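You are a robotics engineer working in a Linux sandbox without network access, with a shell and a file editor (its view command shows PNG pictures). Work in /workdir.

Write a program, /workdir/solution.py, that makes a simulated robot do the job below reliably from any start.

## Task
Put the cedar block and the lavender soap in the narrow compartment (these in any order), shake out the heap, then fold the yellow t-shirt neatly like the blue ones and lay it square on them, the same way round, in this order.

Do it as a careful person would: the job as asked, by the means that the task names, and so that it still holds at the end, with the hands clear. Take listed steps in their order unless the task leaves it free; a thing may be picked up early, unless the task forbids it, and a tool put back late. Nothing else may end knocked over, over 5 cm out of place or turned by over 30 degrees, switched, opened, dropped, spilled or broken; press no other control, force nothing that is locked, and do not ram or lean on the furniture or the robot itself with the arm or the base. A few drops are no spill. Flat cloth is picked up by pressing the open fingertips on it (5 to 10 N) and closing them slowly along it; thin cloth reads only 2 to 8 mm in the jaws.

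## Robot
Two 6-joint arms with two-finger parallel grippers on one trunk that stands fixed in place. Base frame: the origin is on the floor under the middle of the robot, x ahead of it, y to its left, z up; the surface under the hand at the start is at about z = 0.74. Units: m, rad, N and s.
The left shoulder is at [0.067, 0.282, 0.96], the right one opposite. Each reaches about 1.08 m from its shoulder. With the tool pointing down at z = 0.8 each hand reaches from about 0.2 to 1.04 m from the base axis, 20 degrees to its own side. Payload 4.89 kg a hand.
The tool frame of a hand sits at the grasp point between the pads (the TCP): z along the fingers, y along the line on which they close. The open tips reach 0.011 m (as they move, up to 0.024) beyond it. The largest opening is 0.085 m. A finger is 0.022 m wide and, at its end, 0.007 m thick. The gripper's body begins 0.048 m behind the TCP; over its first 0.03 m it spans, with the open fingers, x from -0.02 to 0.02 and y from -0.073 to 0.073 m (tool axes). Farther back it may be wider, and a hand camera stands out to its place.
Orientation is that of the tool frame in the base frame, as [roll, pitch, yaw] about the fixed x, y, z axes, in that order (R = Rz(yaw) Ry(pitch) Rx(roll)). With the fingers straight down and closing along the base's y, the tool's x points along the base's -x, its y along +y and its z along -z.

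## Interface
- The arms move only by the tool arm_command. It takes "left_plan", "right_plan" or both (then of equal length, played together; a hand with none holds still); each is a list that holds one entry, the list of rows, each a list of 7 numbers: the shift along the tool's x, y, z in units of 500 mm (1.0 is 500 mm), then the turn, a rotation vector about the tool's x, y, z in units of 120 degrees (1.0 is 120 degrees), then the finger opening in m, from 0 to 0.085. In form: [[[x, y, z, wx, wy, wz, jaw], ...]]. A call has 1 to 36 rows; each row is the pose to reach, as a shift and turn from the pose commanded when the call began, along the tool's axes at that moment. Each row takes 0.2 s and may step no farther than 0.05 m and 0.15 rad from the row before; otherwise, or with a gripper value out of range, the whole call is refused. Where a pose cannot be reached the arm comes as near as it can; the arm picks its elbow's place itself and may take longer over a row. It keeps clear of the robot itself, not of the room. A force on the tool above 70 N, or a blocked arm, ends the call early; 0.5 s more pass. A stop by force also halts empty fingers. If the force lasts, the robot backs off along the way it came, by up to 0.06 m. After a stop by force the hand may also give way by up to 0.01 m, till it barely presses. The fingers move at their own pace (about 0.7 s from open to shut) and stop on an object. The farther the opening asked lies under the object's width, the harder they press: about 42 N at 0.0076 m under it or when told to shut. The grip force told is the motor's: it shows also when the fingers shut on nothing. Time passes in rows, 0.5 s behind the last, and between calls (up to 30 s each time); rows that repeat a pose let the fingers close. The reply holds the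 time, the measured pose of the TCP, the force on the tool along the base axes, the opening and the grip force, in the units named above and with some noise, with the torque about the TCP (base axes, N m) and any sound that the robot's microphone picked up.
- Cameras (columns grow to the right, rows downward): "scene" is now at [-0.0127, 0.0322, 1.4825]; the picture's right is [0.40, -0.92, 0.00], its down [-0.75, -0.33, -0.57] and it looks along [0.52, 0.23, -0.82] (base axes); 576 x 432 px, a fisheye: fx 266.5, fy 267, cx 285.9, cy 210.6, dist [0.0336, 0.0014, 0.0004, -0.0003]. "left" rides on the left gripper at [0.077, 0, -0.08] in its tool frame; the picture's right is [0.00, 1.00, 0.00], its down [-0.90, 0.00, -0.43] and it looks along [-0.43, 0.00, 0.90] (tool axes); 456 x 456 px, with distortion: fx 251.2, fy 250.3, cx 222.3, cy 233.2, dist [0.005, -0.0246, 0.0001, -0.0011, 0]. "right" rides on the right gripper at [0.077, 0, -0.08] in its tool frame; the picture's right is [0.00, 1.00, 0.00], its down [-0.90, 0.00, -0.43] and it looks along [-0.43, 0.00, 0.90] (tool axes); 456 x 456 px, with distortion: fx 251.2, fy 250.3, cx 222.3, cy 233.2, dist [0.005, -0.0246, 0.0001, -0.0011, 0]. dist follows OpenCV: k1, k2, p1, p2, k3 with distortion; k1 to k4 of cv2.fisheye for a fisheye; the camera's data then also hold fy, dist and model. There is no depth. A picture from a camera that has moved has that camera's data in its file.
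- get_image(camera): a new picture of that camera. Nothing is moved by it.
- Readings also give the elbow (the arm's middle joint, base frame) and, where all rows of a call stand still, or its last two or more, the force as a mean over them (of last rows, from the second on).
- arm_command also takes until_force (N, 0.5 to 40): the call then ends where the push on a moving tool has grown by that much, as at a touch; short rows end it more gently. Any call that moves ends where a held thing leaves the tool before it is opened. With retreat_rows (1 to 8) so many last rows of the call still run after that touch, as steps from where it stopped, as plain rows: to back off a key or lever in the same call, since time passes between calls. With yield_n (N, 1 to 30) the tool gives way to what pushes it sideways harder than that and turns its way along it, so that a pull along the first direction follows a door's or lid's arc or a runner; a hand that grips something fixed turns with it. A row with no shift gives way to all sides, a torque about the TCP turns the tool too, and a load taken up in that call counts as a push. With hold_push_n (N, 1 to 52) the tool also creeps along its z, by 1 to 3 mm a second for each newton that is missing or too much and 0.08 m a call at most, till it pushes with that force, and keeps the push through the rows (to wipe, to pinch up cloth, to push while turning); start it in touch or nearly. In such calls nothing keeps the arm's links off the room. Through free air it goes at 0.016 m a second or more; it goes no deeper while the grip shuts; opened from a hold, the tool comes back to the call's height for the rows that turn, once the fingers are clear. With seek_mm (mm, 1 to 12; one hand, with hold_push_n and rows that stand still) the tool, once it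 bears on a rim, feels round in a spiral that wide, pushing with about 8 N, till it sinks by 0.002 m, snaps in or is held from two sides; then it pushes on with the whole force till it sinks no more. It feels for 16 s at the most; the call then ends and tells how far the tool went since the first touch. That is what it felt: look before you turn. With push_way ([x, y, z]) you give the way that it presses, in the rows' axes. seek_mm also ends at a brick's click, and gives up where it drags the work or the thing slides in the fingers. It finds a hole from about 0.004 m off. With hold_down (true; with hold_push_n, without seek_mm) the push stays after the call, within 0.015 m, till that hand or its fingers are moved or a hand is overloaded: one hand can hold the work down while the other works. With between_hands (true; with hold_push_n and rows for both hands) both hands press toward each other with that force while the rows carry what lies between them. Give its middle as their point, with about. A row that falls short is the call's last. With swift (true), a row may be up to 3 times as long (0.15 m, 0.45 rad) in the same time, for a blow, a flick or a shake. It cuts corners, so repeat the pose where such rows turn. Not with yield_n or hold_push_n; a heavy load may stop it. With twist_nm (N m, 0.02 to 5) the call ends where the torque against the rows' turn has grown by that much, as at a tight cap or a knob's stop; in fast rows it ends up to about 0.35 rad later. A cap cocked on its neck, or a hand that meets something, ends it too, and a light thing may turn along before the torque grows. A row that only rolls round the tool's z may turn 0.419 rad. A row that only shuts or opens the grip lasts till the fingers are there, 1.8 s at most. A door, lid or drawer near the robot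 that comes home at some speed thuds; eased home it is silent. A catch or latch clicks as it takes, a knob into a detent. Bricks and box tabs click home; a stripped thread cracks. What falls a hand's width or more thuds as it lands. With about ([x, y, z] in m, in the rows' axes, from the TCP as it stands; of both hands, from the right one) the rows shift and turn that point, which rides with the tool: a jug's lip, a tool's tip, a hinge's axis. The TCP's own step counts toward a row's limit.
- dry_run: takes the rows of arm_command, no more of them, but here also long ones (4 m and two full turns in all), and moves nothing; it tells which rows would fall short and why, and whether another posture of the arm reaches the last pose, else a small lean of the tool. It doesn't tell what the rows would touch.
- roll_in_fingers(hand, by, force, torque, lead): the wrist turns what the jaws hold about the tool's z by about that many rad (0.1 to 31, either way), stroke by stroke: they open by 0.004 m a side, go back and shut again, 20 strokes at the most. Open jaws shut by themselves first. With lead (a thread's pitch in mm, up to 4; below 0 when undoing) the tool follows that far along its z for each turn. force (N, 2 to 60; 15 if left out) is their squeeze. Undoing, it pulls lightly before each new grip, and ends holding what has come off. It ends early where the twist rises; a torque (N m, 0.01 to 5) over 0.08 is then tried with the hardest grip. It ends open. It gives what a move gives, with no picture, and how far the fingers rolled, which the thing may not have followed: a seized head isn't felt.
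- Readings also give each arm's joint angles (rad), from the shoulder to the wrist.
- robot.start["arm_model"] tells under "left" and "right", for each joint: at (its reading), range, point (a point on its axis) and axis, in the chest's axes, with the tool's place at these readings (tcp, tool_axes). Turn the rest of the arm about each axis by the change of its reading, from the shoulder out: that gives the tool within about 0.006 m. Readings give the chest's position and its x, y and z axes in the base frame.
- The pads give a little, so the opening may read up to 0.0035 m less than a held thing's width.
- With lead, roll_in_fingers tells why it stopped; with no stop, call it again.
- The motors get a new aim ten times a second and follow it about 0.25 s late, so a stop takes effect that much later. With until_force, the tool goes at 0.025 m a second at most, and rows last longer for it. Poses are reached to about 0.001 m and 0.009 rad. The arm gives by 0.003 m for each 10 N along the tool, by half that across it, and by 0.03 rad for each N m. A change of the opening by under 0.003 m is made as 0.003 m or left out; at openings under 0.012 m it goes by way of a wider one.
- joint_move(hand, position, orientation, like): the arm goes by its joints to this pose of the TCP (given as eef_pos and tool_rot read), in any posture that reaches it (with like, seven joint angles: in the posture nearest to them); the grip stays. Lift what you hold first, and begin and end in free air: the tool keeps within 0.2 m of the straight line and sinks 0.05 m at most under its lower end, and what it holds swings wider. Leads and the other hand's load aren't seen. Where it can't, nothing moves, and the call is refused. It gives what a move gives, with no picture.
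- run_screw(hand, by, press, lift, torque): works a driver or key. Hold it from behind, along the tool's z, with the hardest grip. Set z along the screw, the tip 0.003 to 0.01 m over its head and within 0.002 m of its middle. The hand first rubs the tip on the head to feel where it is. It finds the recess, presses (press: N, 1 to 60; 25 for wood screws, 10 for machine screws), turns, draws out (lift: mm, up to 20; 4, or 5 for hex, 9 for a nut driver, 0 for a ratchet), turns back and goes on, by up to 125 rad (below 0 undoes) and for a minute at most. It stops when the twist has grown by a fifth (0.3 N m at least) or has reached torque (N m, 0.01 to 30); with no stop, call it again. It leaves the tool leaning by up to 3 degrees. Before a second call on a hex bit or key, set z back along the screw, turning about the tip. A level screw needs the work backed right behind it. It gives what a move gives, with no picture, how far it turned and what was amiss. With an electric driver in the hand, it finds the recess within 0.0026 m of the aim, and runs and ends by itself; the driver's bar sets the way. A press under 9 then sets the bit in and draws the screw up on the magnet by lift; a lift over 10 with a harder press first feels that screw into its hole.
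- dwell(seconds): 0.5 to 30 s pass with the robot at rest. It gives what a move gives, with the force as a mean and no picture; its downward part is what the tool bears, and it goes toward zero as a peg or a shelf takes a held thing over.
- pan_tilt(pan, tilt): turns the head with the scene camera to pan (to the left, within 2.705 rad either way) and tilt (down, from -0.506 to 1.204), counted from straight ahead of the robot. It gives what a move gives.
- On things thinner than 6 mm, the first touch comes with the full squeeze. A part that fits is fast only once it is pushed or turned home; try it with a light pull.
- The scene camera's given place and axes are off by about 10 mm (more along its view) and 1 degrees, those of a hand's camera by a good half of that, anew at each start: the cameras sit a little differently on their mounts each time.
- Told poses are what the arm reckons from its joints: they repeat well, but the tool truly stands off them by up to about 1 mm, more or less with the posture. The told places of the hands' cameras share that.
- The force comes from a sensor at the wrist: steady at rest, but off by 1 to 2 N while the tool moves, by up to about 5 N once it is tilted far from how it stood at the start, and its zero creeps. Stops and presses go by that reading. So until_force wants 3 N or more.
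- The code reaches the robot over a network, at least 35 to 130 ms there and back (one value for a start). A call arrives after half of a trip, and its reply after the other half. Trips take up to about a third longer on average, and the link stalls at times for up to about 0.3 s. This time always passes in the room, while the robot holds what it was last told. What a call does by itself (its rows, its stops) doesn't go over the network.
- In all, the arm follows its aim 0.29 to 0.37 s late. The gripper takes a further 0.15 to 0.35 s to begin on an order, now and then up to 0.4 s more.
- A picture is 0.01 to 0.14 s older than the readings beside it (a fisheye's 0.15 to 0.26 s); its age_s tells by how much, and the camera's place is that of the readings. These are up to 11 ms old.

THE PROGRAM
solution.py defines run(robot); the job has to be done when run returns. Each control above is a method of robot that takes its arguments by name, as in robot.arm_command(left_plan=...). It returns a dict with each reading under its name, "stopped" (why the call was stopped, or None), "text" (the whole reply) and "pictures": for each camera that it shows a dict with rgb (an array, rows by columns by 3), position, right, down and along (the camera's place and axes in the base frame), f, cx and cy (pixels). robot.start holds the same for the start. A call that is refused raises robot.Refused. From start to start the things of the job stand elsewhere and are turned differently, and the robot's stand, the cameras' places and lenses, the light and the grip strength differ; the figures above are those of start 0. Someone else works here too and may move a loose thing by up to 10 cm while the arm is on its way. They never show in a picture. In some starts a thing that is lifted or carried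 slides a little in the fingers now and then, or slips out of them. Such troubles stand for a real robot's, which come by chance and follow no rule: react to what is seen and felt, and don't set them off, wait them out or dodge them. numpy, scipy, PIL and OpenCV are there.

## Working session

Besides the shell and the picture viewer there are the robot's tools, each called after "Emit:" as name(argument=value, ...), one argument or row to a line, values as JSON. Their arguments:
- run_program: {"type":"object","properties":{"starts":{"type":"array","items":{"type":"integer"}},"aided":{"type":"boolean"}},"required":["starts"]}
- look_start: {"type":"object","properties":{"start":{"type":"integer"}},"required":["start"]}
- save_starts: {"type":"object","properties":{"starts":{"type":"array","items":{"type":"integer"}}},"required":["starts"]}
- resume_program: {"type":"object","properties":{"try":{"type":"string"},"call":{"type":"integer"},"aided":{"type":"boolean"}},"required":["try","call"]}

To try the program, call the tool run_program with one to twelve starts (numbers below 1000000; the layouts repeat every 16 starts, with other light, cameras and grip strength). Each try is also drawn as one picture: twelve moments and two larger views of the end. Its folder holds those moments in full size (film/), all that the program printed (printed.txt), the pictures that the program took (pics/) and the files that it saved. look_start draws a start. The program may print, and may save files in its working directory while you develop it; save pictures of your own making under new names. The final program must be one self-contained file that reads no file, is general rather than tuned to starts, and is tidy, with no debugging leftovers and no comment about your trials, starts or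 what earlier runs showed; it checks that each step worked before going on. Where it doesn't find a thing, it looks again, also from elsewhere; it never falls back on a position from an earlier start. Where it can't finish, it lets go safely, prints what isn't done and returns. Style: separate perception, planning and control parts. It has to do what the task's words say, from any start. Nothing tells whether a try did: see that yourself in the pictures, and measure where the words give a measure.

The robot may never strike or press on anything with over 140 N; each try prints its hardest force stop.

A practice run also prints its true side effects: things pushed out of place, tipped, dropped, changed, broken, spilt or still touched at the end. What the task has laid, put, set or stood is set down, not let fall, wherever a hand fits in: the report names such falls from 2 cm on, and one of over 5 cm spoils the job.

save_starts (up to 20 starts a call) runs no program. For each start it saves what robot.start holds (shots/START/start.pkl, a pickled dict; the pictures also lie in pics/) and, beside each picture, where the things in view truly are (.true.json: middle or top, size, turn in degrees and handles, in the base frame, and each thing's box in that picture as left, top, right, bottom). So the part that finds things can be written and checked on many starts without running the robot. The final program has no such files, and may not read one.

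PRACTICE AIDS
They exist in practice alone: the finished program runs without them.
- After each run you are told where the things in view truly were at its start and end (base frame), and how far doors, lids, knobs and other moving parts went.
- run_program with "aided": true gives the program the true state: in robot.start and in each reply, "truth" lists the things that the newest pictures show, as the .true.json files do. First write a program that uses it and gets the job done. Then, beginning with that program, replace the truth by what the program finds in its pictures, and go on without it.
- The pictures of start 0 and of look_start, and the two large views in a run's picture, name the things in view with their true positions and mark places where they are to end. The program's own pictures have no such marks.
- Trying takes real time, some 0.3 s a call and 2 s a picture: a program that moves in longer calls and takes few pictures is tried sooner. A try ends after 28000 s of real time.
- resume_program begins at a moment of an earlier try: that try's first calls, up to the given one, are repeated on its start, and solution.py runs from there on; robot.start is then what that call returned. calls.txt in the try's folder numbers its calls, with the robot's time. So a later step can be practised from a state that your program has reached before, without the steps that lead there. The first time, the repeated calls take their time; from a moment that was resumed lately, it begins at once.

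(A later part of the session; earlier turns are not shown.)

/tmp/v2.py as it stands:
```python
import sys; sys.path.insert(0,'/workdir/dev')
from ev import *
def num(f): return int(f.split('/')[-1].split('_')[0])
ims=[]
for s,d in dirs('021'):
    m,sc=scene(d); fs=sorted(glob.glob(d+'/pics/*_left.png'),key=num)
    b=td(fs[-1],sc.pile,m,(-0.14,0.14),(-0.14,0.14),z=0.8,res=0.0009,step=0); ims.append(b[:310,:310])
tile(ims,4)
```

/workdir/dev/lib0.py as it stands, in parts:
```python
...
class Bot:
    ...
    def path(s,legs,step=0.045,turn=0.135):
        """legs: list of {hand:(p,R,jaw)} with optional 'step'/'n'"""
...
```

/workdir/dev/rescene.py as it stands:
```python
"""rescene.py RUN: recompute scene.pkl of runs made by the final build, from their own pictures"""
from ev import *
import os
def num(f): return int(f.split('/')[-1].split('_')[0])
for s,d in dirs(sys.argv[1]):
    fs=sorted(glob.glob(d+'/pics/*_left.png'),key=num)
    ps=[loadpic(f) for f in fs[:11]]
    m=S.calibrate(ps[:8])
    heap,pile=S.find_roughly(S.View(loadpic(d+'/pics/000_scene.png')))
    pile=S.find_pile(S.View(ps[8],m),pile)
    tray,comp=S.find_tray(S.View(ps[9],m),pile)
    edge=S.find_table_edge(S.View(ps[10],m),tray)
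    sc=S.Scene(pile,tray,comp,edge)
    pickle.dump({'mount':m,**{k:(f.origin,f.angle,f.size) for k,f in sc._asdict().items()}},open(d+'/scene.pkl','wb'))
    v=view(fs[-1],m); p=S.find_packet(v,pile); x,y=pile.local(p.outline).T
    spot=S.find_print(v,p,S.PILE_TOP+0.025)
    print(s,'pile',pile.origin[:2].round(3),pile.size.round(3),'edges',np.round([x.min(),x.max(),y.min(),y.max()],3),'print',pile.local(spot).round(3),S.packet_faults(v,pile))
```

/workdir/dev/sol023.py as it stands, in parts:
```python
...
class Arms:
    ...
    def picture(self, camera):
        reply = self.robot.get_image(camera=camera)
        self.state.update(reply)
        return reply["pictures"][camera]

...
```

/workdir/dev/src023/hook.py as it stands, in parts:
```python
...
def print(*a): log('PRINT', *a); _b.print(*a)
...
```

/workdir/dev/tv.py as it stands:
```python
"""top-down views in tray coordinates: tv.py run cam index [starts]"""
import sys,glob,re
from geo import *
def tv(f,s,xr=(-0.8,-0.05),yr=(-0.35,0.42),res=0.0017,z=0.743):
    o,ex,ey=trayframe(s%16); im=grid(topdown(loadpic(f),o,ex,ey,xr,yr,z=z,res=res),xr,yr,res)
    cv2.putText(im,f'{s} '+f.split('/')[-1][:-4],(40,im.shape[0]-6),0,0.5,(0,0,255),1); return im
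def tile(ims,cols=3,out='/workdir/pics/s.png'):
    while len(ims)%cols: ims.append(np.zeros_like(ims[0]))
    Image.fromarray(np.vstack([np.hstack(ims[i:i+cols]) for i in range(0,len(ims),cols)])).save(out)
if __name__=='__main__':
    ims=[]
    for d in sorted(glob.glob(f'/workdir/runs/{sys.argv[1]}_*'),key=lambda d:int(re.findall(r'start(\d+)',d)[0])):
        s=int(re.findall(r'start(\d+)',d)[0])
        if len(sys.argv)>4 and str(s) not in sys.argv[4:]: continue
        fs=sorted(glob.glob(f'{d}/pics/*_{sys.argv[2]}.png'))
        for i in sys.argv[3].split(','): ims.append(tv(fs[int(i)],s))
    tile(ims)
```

View /workdir/pics/s.png

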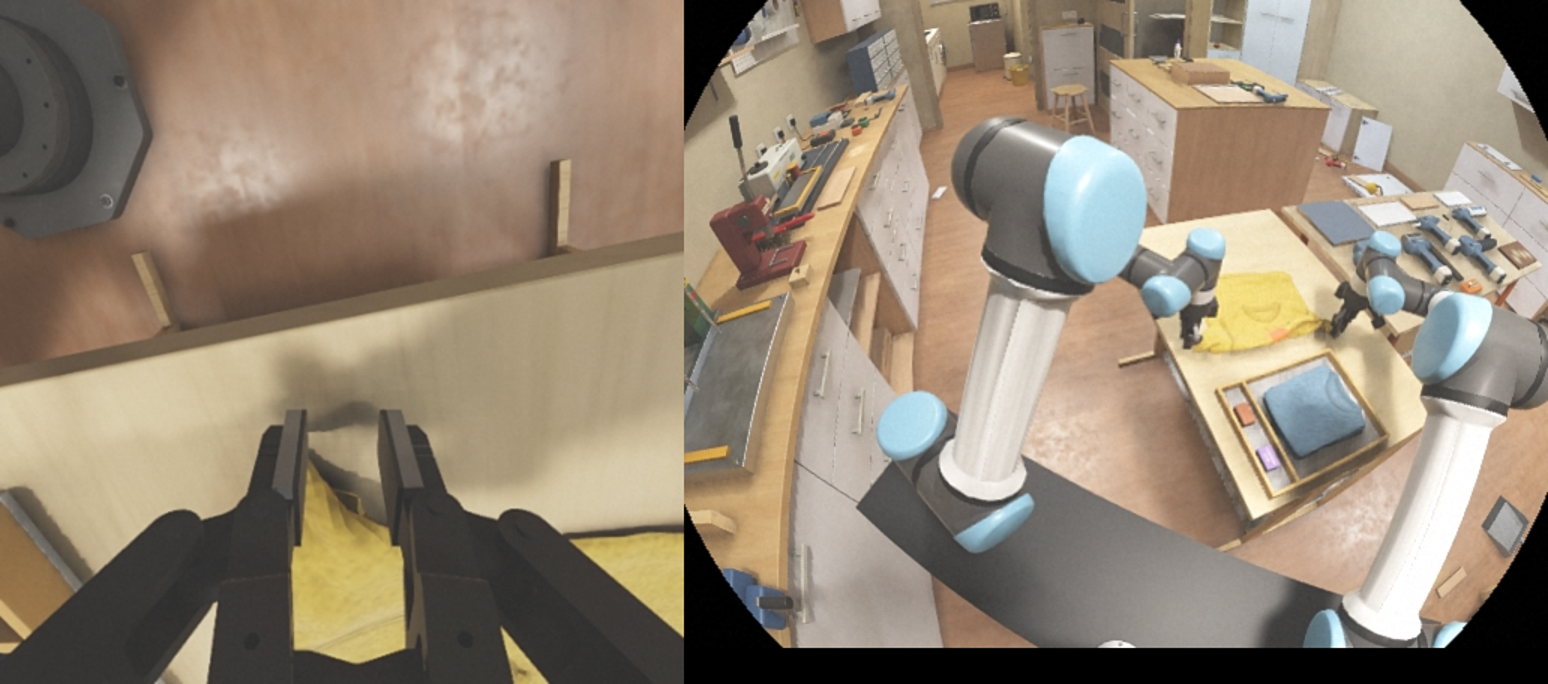

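Emit:
run_program(
  starts=[204,205,206,207,208,209,210,211,212,213,214,215],
)

```text
start 204: the program ran to its end; ended at 290 s after 130 calls; force stops 0; side effects: none; picture: runs/025_start204/film.png
truly, at the start (base frame, m): cedar block middle [0.685, 0.204, 0.75], turned 25.0 degrees; narrow compartment top [0.493, -0.027, 0.745], turned -135.0 degrees; lavender soap middle [0.637, 0.126, 0.75], turned -124.0 degrees; yellow t-shirt middle [0.832, 0.056, 0.772], its own corners (two of the hem, then the upper outer ends) [[0.772, 0.108, 0.741], [0.829, 0.063, 0.741], [0.798, -0.05, 0.741], [0.846, 0.149, 0.741]], the middle of its top edge [0.876, -0.019, 0.745], 20% lying open; folded blue t-shirt middle [0.608, -0.14, 0.776], turned -135.0 degrees; folded blue t-shirt middle [0.61, -0.149, 0.755], turned -136.0 degrees; wardrobe tray middle [0.588, -0.123, 0.755], turned -135.0 degrees
truly, at the end (base frame, m): cedar block middle [0.533, 0.013, 0.755], turned 45.0 degrees; narrow compartment top [0.493, -0.027, 0.745], turned -135.0 degrees; lavender soap middle [0.453, -0.063, 0.755], turned -135.0 degrees; yellow t-shirt middle [0.6, -0.141, 0.802], its own corners (two of the hem, then the upper outer ends) [[0.671, -0.18, 0.796], [0.632, -0.216, 0.796], [0.6, -0.216, 0.797], [0.592, -0.167, 0.807]], the middle of its top edge [0.678, -0.21, 0.788], 25% lying open
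Done.

start 205: the program ran to its end; ended at 334 s after 149 calls; force stops 0; side effects: none; picture: runs/025_start205/film.png
truly, at the start (base frame, m): cedar block middle [0.709, 0.156, 0.75], turned 170.0 degrees; narrow compartment top [0.534, -0.032, 0.745], turned -135.0 degrees; lavender soap middle [0.656, 0.097, 0.75], turned 45.0 degrees; yellow t-shirt middle [0.91, 0.015, 0.772], its own corners (two of the hem, then the upper outer ends) [[0.865, 0.08, 0.741], [0.91, 0.023, 0.741], [0.852, -0.079, 0.741], [0.948, 0.102, 0.741]], the middle of its top edge [0.935, -0.068, 0.745], 21% lying open; folded blue t-shirt middle [0.649, -0.145, 0.776], turned -134.0 degrees; wardrobe tray middle [0.629, -0.127, 0.755], turned -135.0 degrees; folded blue t-shirt middle [0.652, -0.153, 0.755], turned -136.0 degrees
truly, at the end (base frame, m): cedar block middle [0.572, 0.009, 0.755], turned -135.0 degrees; narrow compartment top [0.534, -0.032, 0.745], turned -135.0 degrees; lavender soap middle [0.493, -0.068, 0.755], turned -135.0 degrees; yellow t-shirt middle [0.639, -0.139, 0.803], its own corners (two of the hem, then the upper outer ends) [[0.688, -0.167, 0.797], [0.636, -0.211, 0.795], [0.65, -0.198, 0.806], [0.695, -0.137, 0.8]], the middle of its top edge [0.724, -0.211, 0.788], 27% lying open
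Done.

start 206: the program ran to its end; ended at 349 s after 154 calls; force stops 0; side effects: none; picture: runs/025_start206/film.png
truly, at the start (base frame, m): cedar block middle [0.652, 0.177, 0.75], turned -144.0 degrees; narrow compartment top [0.4, -0.03, 0.745], turned -134.0 degrees; lavender soap middle [0.513, 0.152, 0.75], turned 46.0 degrees; yellow t-shirt middle [0.756, 0.035, 0.772], its own corners (two of the hem, then the upper outer ends) [[0.723, 0.108, 0.741], [0.757, 0.043, 0.741], [0.681, -0.046, 0.741], [0.808, 0.114, 0.741]], the middle of its top edge [0.765, -0.051, 0.745], 21% lying open; folded blue t-shirt middle [0.518, -0.14, 0.776], turned -133.0 degrees; folded blue t-shirt middle [0.522, -0.149, 0.755], turned -135.0 degrees; wardrobe tray middle [0.497, -0.123, 0.755], turned -134.0 degrees
truly, at the end (base frame, m): cedar block middle [0.438, 0.011, 0.755], turned -134.0 degrees; narrow compartment top [0.4, -0.03, 0.745], turned -134.0 degrees; lavender soap middle [0.362, -0.068, 0.755], turned 47.0 degrees; yellow t-shirt middle [0.515, -0.141, 0.801], its own corners (two of the hem, then the upper outer ends) [[0.561, -0.18, 0.8], [0.55, -0.202, 0.795], [0.532, -0.214, 0.799], [0.567, -0.156, 0.801]], the middle of its top edge [0.597, -0.216, 0.788], 26% lying open
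truly, parts that move: cordless stapler trigger slides from 0 (shut) to 7 (open) mm: -0 at the start, -0 to -0 on the way, -0 at the end
Trying again: stopped in row 6 (left hand): the held thing left the tool; the commanded pose is now the measured one
Done.

start 207: the program ran to its end; ended at 305 s after 130 calls; force stops 0; side effects: none; picture: runs/025_start207/film.png
truly, at the start (base frame, m): cedar block middle [0.596, 0.191, 0.75], turned -5.0 degrees; narrow compartment top [0.397, -0.018, 0.745], turned -135.0 degrees; lavender soap middle [0.531, 0.117, 0.75], turned 136.0 degrees; yellow t-shirt middle [0.79, 0.094, 0.772], its own corners (two of the hem, then the upper outer ends) [[0.738, 0.154, 0.741], [0.788, 0.101, 0.741], [0.742, -0.006, 0.741], [0.817, 0.184, 0.741]], the middle of its top edge [0.823, 0.014, 0.745], 21% lying open; folded blue t-shirt middle [0.513, -0.13, 0.776], turned -134.0 degrees; folded blue t-shirt middle [0.516, -0.138, 0.755], turned -135.0 degrees; wardrobe tray middle [0.493, -0.112, 0.755], turned -135.0 degrees
truly, at the end (base frame, m): cedar block middle [0.437, 0.023, 0.755], turned 45.0 degrees; narrow compartment top [0.397, -0.018, 0.745], turned -135.0 degrees; lavender soap middle [0.359, -0.055, 0.755], turned 46.0 degrees; yellow t-shirt middle [0.509, -0.127, 0.801], its own corners (two of the hem, then the upper outer ends) [[0.593, -0.137, 0.791], [0.525, -0.207, 0.794], [0.517, -0.212, 0.803], [0.57, -0.119, 0.799]], the middle of its top edge [0.586, -0.199, 0.788], 29% lying open
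truly, parts that move: cordless stapler trigger slides from 0 (shut) to 7 (open) mm: -0 at the start, -0 to -0 on the way, -0 at the end
Done.

start 208: the program ran to its end; ended at 361 s after 151 calls; force stops 0; side effects: none; picture: runs/025_start208/film.png
truly, at the start (base frame, m): cedar block middle [0.618, 0.112, 0.75], turned 67.0 degrees; narrow compartment top [0.392, -0.103, 0.745], turned -132.0 degrees; lavender soap middle [0.545, 0.067, 0.75], turned 77.0 degrees; yellow t-shirt middle [0.794, 0.017, 0.772], its own corners (two of the hem, then the upper outer ends) [[0.736, 0.072, 0.741], [0.792, 0.024, 0.741], [0.755, -0.087, 0.741], [0.812, 0.11, 0.741]], the middle of its top edge [0.834, -0.06, 0.745], 21% lying open; folded blue t-shirt middle [0.514, -0.209, 0.776], turned -131.0 degrees; folded blue t-shirt middle [0.52, -0.217, 0.755], turned -132.0 degrees; wardrobe tray middle [0.493, -0.192, 0.755], turned -132.0 degrees
truly, at the end (base frame, m): cedar block middle [0.429, -0.06, 0.755], turned 48.0 degrees; narrow compartment top [0.392, -0.103, 0.745], turned -132.0 degrees; lavender soap middle [0.356, -0.143, 0.755], turned 48.0 degrees; yellow t-shirt middle [0.505, -0.206, 0.801], its own corners (two of the hem, then the upper outer ends) [[0.576, -0.238, 0.795], [0.556, -0.251, 0.797], [0.507, -0.28, 0.796], [0.532, -0.206, 0.796]], the middle of its top edge [0.586, -0.288, 0.788], 28% lying open
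Done.

start 209: the program ran to its end; ended at 313 s after 144 calls; force stops 0; side effects: lavender soap was let fall 4 cm into its place; picture: runs/025_start209/film.png
truly, at the start (base frame, m): cedar block middle [0.611, 0.071, 0.75], turned -70.0 degrees; narrow compartment top [0.366, -0.137, 0.745], turned -136.0 degrees; lavender soap middle [0.49, 0.037, 0.75], turned 25.0 degrees; yellow t-shirt middle [0.725, -0.039, 0.772], its own corners (two of the hem, then the upper outer ends) [[0.666, 0.014, 0.741], [0.723, -0.031, 0.741], [0.69, -0.144, 0.741], [0.74, 0.055, 0.741]], the middle of its top edge [0.768, -0.114, 0.745], 20% lying open; folded blue t-shirt middle [0.478, -0.253, 0.776], turned -136.0 degrees; folded blue t-shirt middle [0.48, -0.262, 0.755], turned -137.0 degrees; wardrobe tray middle [0.459, -0.235, 0.755], turned -136.0 degrees
truly, at the end (base frame, m): cedar block middle [0.407, -0.097, 0.755], turned -137.0 degrees; narrow compartment top [0.366, -0.137, 0.745], turned -136.0 degrees; lavender soap middle [0.341, -0.162, 0.755], turned 47.0 degrees; yellow t-shirt middle [0.472, -0.249, 0.802], its own corners (two of the hem, then the upper outer ends) [[0.525, -0.284, 0.795], [0.504, -0.329, 0.797], [0.474, -0.31, 0.795], [0.493, -0.271, 0.796]], the middle of its top edge [0.547, -0.34, 0.788], 28% lying open; folded blue t-shirt middle [0.478, -0.253, 0.776], turned -136.0 degrees; folded blue t-shirt middle [0.48, -0.262, 0.755], turned -137.0 degrees
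Trying again: stopped in row 13 (left hand): the held thing left the tool; the commanded pose is now the measured one
Trying again: stopped in row 5 (left hand): the held thing left the tool; the commanded pose is now the measured one
Done.

start 210: the program ran to its end; ended at 308 s after 138 calls; force stops 0; side effects: none; picture: runs/025_start210/film.png
truly, at the start (base frame, m): cedar block middle [0.54, 0.027, 0.75], turned 78.0 degrees; narrow compartment top [0.357, -0.138, 0.745], turned -135.0 degrees; lavender soap middle [0.449, 0.035, 0.75], turned -147.0 degrees; yellow t-shirt middle [0.727, -0.076, 0.772], its own corners (two of the hem, then the upper outer ends) [[0.655, -0.043, 0.741], [0.723, -0.07, 0.741], [0.725, -0.187, 0.741], [0.714, 0.017, 0.741]], the middle of its top edge [0.79, -0.135, 0.745], 21% lying open; folded blue t-shirt middle [0.473, -0.251, 0.776], turned -134.0 degrees; folded blue t-shirt middle [0.475, -0.259, 0.755], turned -136.0 degrees; wardrobe tray middle [0.453, -0.233, 0.755], turned -135.0 degrees
truly, at the end (base frame, m): cedar block middle [0.396, -0.098, 0.755], turned 45.0 degrees; narrow compartment top [0.357, -0.138, 0.745], turned -135.0 degrees; lavender soap middle [0.319, -0.176, 0.755], turned -135.0 degrees; yellow t-shirt middle [0.461, -0.254, 0.8], its own corners (two of the hem, then the upper outer ends) [[0.521, -0.292, 0.796], [0.494, -0.319, 0.795], [0.479, -0.311, 0.797], [0.523, -0.25, 0.802]], the middle of its top edge [0.54, -0.323, 0.788], 27% lying open; folded blue t-shirt middle [0.473, -0.251, 0.776], turned -134.0 degrees; folded blue t-shirt middle [0.475, -0.259, 0.755], turned -136.0 degrees
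truly, parts that move: cordless stapler trigger slides from 0 (shut) to 7 (open) mm: -0 at the start, -0 to -0 on the way, -0 at the end
Done.

start 211: the program ran to its end; ended at 155 s after 80 calls; force stops 0; side effects: none; picture: runs/025_start211/film.png
truly, at the start (base frame, m): cedar block middle [0.67, 0.174, 0.75], turned -63.0 degrees; narrow compartment top [0.472, -0.02, 0.745], turned -138.0 degrees; lavender soap middle [0.629, 0.1, 0.75], turned -24.0 degrees; yellow t-shirt middle [0.858, 0.056, 0.772], its own corners (two of the hem, then the upper outer ends) [[0.782, 0.081, 0.741], [0.853, 0.061, 0.741], [0.867, -0.054, 0.741], [0.835, 0.147, 0.741]], the middle of its top edge [0.927, 0.004, 0.745], 21% lying open; folded blue t-shirt middle [0.582, -0.139, 0.776], turned -137.0 degrees; folded blue t-shirt middle [0.582, -0.149, 0.755], turned -139.0 degrees; wardrobe tray middle [0.563, -0.12, 0.755], turned -138.0 degrees
truly, at the end (base frame, m): cedar block middle [0.67, 0.174, 0.75], turned -63.0 degrees; narrow compartment top [0.472, -0.02, 0.745], turned -138.0 degrees; lavender soap middle [0.569, 0.071, 0.78], turned 43.0 degrees; yellow t-shirt middle [0.858, 0.056, 0.772], its own corners (two of the hem, then the upper outer ends) [[0.782, 0.081, 0.741], [0.853, 0.061, 0.741], [0.867, -0.054, 0.741], [0.835, 0.147, 0.741]], the middle of its top edge [0.927, 0.004, 0.745], 21% lying open
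Trying again: stopped in row 17 (left hand): the held thing left the tool; the commanded pose is now the measured one
Trying again: a finger met something beside the lavender soap
Trying again: the lavender soap has moved
Trying again: a finger met something beside the lavender soap
Trying again: a finger met something beside the lavender soap
Trying again: the lavender soap has moved
Trying again: the lavender soap has moved
Stopped: a finger met something beside the lavender soap. Not done: put the block and the soap in the narrow compartment; shake out the t-shirt, fold it neatly and lay it square on the pile

start 212: the program ran to its end; ended at 1101 s after 429 calls; force stops 0; side effects: none; picture: runs/025_start212/film.png
truly, at the start (base frame, m): cedar block middle [0.781, 0.162, 0.75], turned -173.0 degrees; narrow compartment top [0.539, -0.03, 0.745], turned -134.0 degrees; lavender soap middle [0.656, 0.116, 0.75], turned -107.0 degrees; yellow t-shirt middle [0.897, 0.095, 0.772], its own corners (two of the hem, then the upper outer ends) [[0.847, 0.156, 0.741], [0.896, 0.103, 0.741], [0.847, -0.003, 0.741], [0.927, 0.185, 0.741]], the middle of its top edge [0.929, 0.014, 0.745], 21% lying open; folded blue t-shirt middle [0.656, -0.142, 0.776], turned -134.0 degrees; folded blue t-shirt middle [0.659, -0.151, 0.755], turned -135.0 degrees; wardrobe tray middle [0.636, -0.125, 0.755], turned -134.0 degrees
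truly, at the end (base frame, m): cedar block middle [0.577, 0.012, 0.755], turned -134.0 degrees; narrow compartment top [0.539, -0.03, 0.745], turned -134.0 degrees; lavender soap middle [0.501, -0.068, 0.755], turned -134.0 degrees; yellow t-shirt middle [0.65, -0.142, 0.802], its own corners (two of the hem, then the upper outer ends) [[0.729, -0.163, 0.797], [0.679, -0.222, 0.799], [0.671, -0.199, 0.803], [0.705, -0.14, 0.796]], the middle of its top edge [0.723, -0.214, 0.788], 28% lying open
Trying again: the folded shirt sticks out by 0.021 m
Trying again: stopped in row 4 (left hand): the held thing left the tool; the commanded pose is now the measured one
Trying again: a move was refused (row 1 steps farther than a row can; nothing moved)
Trying again: a move was refused (row 1 steps farther than a row can; nothing moved)
Done.

start 213: the program ran to its end; ended at 959 s after 392 calls; force stops 0; side effects: none; picture: runs/025_start213/film.png
truly, at the start (base frame, m): cedar block middle [0.637, 0.165, 0.75], turned 113.0 degrees; narrow compartment top [0.428, -0.067, 0.745], turned -135.0 degrees; lavender soap middle [0.589, 0.05, 0.75], turned -176.0 degrees; yellow t-shirt middle [0.819, 0.004, 0.772], its own corners (two of the hem, then the upper outer ends) [[0.776, 0.071, 0.741], [0.818, 0.011, 0.741], [0.757, -0.088, 0.741], [0.859, 0.089, 0.741]], the middle of its top edge [0.84, -0.08, 0.745], 21% lying open; folded blue t-shirt middle [0.543, -0.18, 0.776], turned -134.0 degrees; folded blue t-shirt middle [0.546, -0.189, 0.755], turned -136.0 degrees; wardrobe tray middle [0.523, -0.162, 0.755], turned -135.0 degrees
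truly, at the end (base frame, m): cedar block middle [0.466, -0.027, 0.755], turned 45.0 degrees; narrow compartment top [0.428, -0.067, 0.745], turned -135.0 degrees; lavender soap middle [0.39, -0.107, 0.755], turned -132.0 degrees; yellow t-shirt middle [0.537, -0.177, 0.801], its own corners (two of the hem, then the upper outer ends) [[0.625, -0.209, 0.795], [0.567, -0.264, 0.795], [0.555, -0.252, 0.796], [0.574, -0.192, 0.795]], the middle of its top edge [0.602, -0.254, 0.788], 27% lying open
truly, parts that move: cordless stapler trigger slides from 0 (shut) to 7 (open) mm: -0 at the start, -0 to -0 on the way, -0 at the end
Trying again: the folded shirt sticks out by 0.024 m
Done.

start 214: the program ran to its end; ended at 390 s after 167 calls; force stops 0; side effects: none; picture: runs/025_start214/film.png
truly, at the start (base frame, m): cedar block middle [0.724, 0.251, 0.75], turned -46.0 degrees; narrow compartment top [0.479, 0.038, 0.745], turned -133.0 degrees; lavender soap middle [0.649, 0.198, 0.75], turned 57.0 degrees; yellow t-shirt middle [0.884, 0.127, 0.772], its own corners (two of the hem, then the upper outer ends) [[0.848, 0.198, 0.741], [0.884, 0.134, 0.741], [0.813, 0.042, 0.741], [0.933, 0.208, 0.741]], the middle of its top edge [0.896, 0.041, 0.745], 21% lying open; folded blue t-shirt middle [0.597, -0.072, 0.776], turned -133.0 degrees; folded blue t-shirt middle [0.602, -0.081, 0.755], turned -134.0 degrees; wardrobe tray middle [0.577, -0.055, 0.755], turned -133.0 degrees
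truly, at the end (base frame, m): cedar block middle [0.514, 0.08, 0.755], turned -134.0 degrees; narrow compartment top [0.479, 0.038, 0.745], turned -133.0 degrees; lavender soap middle [0.439, 0.0, 0.755], turned 47.0 degrees; yellow t-shirt middle [0.582, -0.075, 0.801], its own corners (two of the hem, then the upper outer ends) [[0.639, -0.079, 0.794], [0.581, -0.161, 0.793], [0.611, -0.13, 0.798], [0.648, -0.057, 0.805]], the middle of its top edge [0.666, -0.147, 0.788], 28% lying open
Done.

start 215: the program ran to its end; ended at 309 s after 143 calls; force stops 0; side effects: none; picture: runs/025_start215/film.png
truly, at the start (base frame, m): cedar block middle [0.658, 0.113, 0.75], turned -138.0 degrees; narrow compartment top [0.474, -0.116, 0.745], turned -136.0 degrees; lavender soap middle [0.56, 0.048, 0.75], turned 157.0 degrees; yellow t-shirt middle [0.84, -0.05, 0.772], its own corners (two of the hem, then the upper outer ends) [[0.797, 0.017, 0.741], [0.84, -0.042, 0.741], [0.778, -0.142, 0.741], [0.88, 0.036, 0.741]], the middle of its top edge [0.861, -0.134, 0.745], 21% lying open; folded blue t-shirt middle [0.589, -0.23, 0.776], turned -135.0 degrees; folded blue t-shirt middle [0.591, -0.239, 0.755], turned -136.0 degrees; wardrobe tray middle [0.569, -0.212, 0.755], turned -136.0 degrees
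truly, at the end (base frame, m): cedar block middle [0.436, -0.155, 0.755], turned -135.0 degrees; narrow compartment top [0.474, -0.116, 0.745], turned -136.0 degrees; lavender soap middle [0.544, -0.045, 0.766], turned -135.0 degrees; yellow t-shirt middle [0.586, -0.221, 0.801], its own corners (two of the hem, then the upper outer ends) [[0.664, -0.243, 0.796], [0.612, -0.305, 0.795], [0.602, -0.273, 0.802], [0.649, -0.197, 0.803]], the middle of its top edge [0.66, -0.297, 0.788], 28% lying open
Trying again: stopped in row 18 (left hand): the held thing left the tool; the commanded pose is now the measured one
Done.
```

```bash
cd /workdir/dev; cat > /tmp/v3.py <<'E'
import sys; sys.path.insert(0,'/workdir/dev')
from ev import *
from PIL import Image
def num(f): return int(f.split('/')[-1].split('_')[0])
ims=[]
for s,idx in ((211,range(13,21)),(215,range(13,21)),(209,range(13,21))):
    d=f'/workdir/runs/025_start{s}'; fs=sorted(glob.glob(d+'/pics/*_left.png'),key=num)
    for i in idx:
        im=np.array(Image.open(fs[i]).convert('RGB'))[40:400,48:408].copy(); cv2.putText(im,f'{s} {num(fs[i])}',(5,20),0,0.6,(255,0,0),2); ims.append(cv2.resize(im,(300,300)))
tile(ims,6)
for s in (211,215,209):
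    L=[l.split() for l in open(f'/workdir/runs/025_start{s}/calls.txt')]
    t=0; out=[]
    for l in L[:82]:
        out.append('|%s '%l[0] if l[3]=='get_image' else '%.1f '%(float(l[1])-t)); t=float(l[1])
    print(s,''.join(out)); print()
E
python /tmp/v3.py; cp /workdir/pics/s.png /workdir/pics/s2.png
sed -i 's/^    v=view(fs\[-1\],m); p=S.find_packet(v,pile); x,y/    v=view(fs[-1],m); p=S.find_packet(v,pile)\n    if p is None or s==211: continue\n    x,y/' rescene.py; python rescene.py 025; sed "s/dirs('021')/dirs('025')/; s/(-0.14,0.14),z=0.8,res=0.0009/(-0.22,0.14),z=0.8,res=0.001/; s/b\[:310,:310\]/b[:358,:280]/; s/tile(ims,4)/tile(ims,6)/" /tmp/v2.py > /tmp/v4.py; python /tmp/v4.py
```

```text
211 3.5 |2 1.6 |4 2.8 |6 4.3 |8 2.4 |10 2.7 |12 2.8 |14 6.4 |16 1.1 |18 3.0 |20 1.7 |22 2.3 |24 5.3 |26 3.4 1.4 3.9 1.2 1.3 2.4 |33 1.3 |35 5.1 |37 2.7 1.2 1.5 5.3 |42 5.7 |44 1.3 1.3 4.7 |48 5.1 |50 2.7 1.2 1.5 4.6 |55 5.2 |57 2.7 1.2 1.5 4.6 |62 5.1 |64 1.4 1.2 4.4 |68 5.5 |70 1.6 1.2 4.9 |74 4.9 |76 2.6 1.1 1.4 4.6 

215 3.0 |2 1.7 |4 2.7 |6 4.3 |8 2.3 |10 3.0 |12 2.9 |14 6.6 |16 1.7 |18 2.9 |20 1.9 |22 2.4 |24 4.4 |26 3.5 1.3 4.3 1.5 1.3 2.3 |33 1.6 |35 2.0 |37 3.0 |39 3.5 1.6 3.3 3.5 1.3 1.4 1.6 |47 2.3 |49 2.2 |51 2.3 |53 1.1 |55 2.8 |57 2.8 |59 2.5 |61 5.1 1.6 1.9 1.6 3.1 5.9 2.4 3.2 6.3 1.7 1.3 3.6 |74 5.0 1.6 1.9 2.8 5.0 2.9 3.5 8.3 

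209 3.8 |2 2.8 |4 2.7 |6 4.4 |8 2.5 |10 2.9 |12 2.9 |14 6.4 |16 1.3 |18 3.0 |20 1.8 |22 2.4 |24 3.2 |26 3.5 1.6 3.2 1.4 1.4 2.3 |33 2.0 |35 2.7 |37 2.2 |39 3.5 1.6 1.8 1.4 1.3 1.7 |46 1.7 |48 2.9 |50 2.2 |52 3.6 1.5 4.1 3.7 1.6 1.3 1.7 |60 2.2 |62 1.1 |64 2.9 |66 2.8 |68 2.5 |70 4.4 1.7 1.9 5.8 3.9 5.6 3.3 3.2 6.2 1.6 1.4 3.3 

204 pile [ 0.608 -0.138] [0.18  0.216] edges [-0.086  0.09  -0.106  0.122] print [-0.008 -0.004] []
205 pile [ 0.648 -0.141] [0.18  0.216] edges [-0.092  0.094 -0.116  0.12 ] print [-0.002 -0.005] []
206 pile [ 0.518 -0.138] [0.18  0.216] edges [-0.088  0.092 -0.108  0.118] print [-0.002 -0.   ] []
207 pile [ 0.513 -0.128] [0.18  0.216] edges [-0.096  0.094 -0.114  0.11 ] print [-0.008 -0.004] []
208 pile [ 0.513 -0.206] [0.178 0.216] edges [-0.084  0.094 -0.114  0.118] print [ 0.005 -0.013] []
209 pile [ 0.477 -0.25 ] [0.179 0.215] edges [-0.092  0.094 -0.106  0.122] print [ 0.009 -0.007] []
210 pile [ 0.471 -0.248] [0.179 0.217] edges [-0.08   0.098 -0.112  0.112] print [ 0.001 -0.004] []
212 pile [ 0.655 -0.14 ] [0.18  0.217] edges [-0.096  0.1   -0.104  0.118] print [-0.006  0.002] []
213 pile [ 0.543 -0.177] [0.179 0.215] edges [-0.094  0.096 -0.112  0.106] print [ 0.007 -0.008] []
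214 pile [ 0.597 -0.071] [0.179 0.216] edges [-0.084  0.104 -0.118  0.108] print [ 0.005 -0.011] []
215 pile [ 0.587 -0.226] [0.177 0.213] edges [-0.096  0.092 -0.108  0.116] print [-0.012 -0.003] []
```

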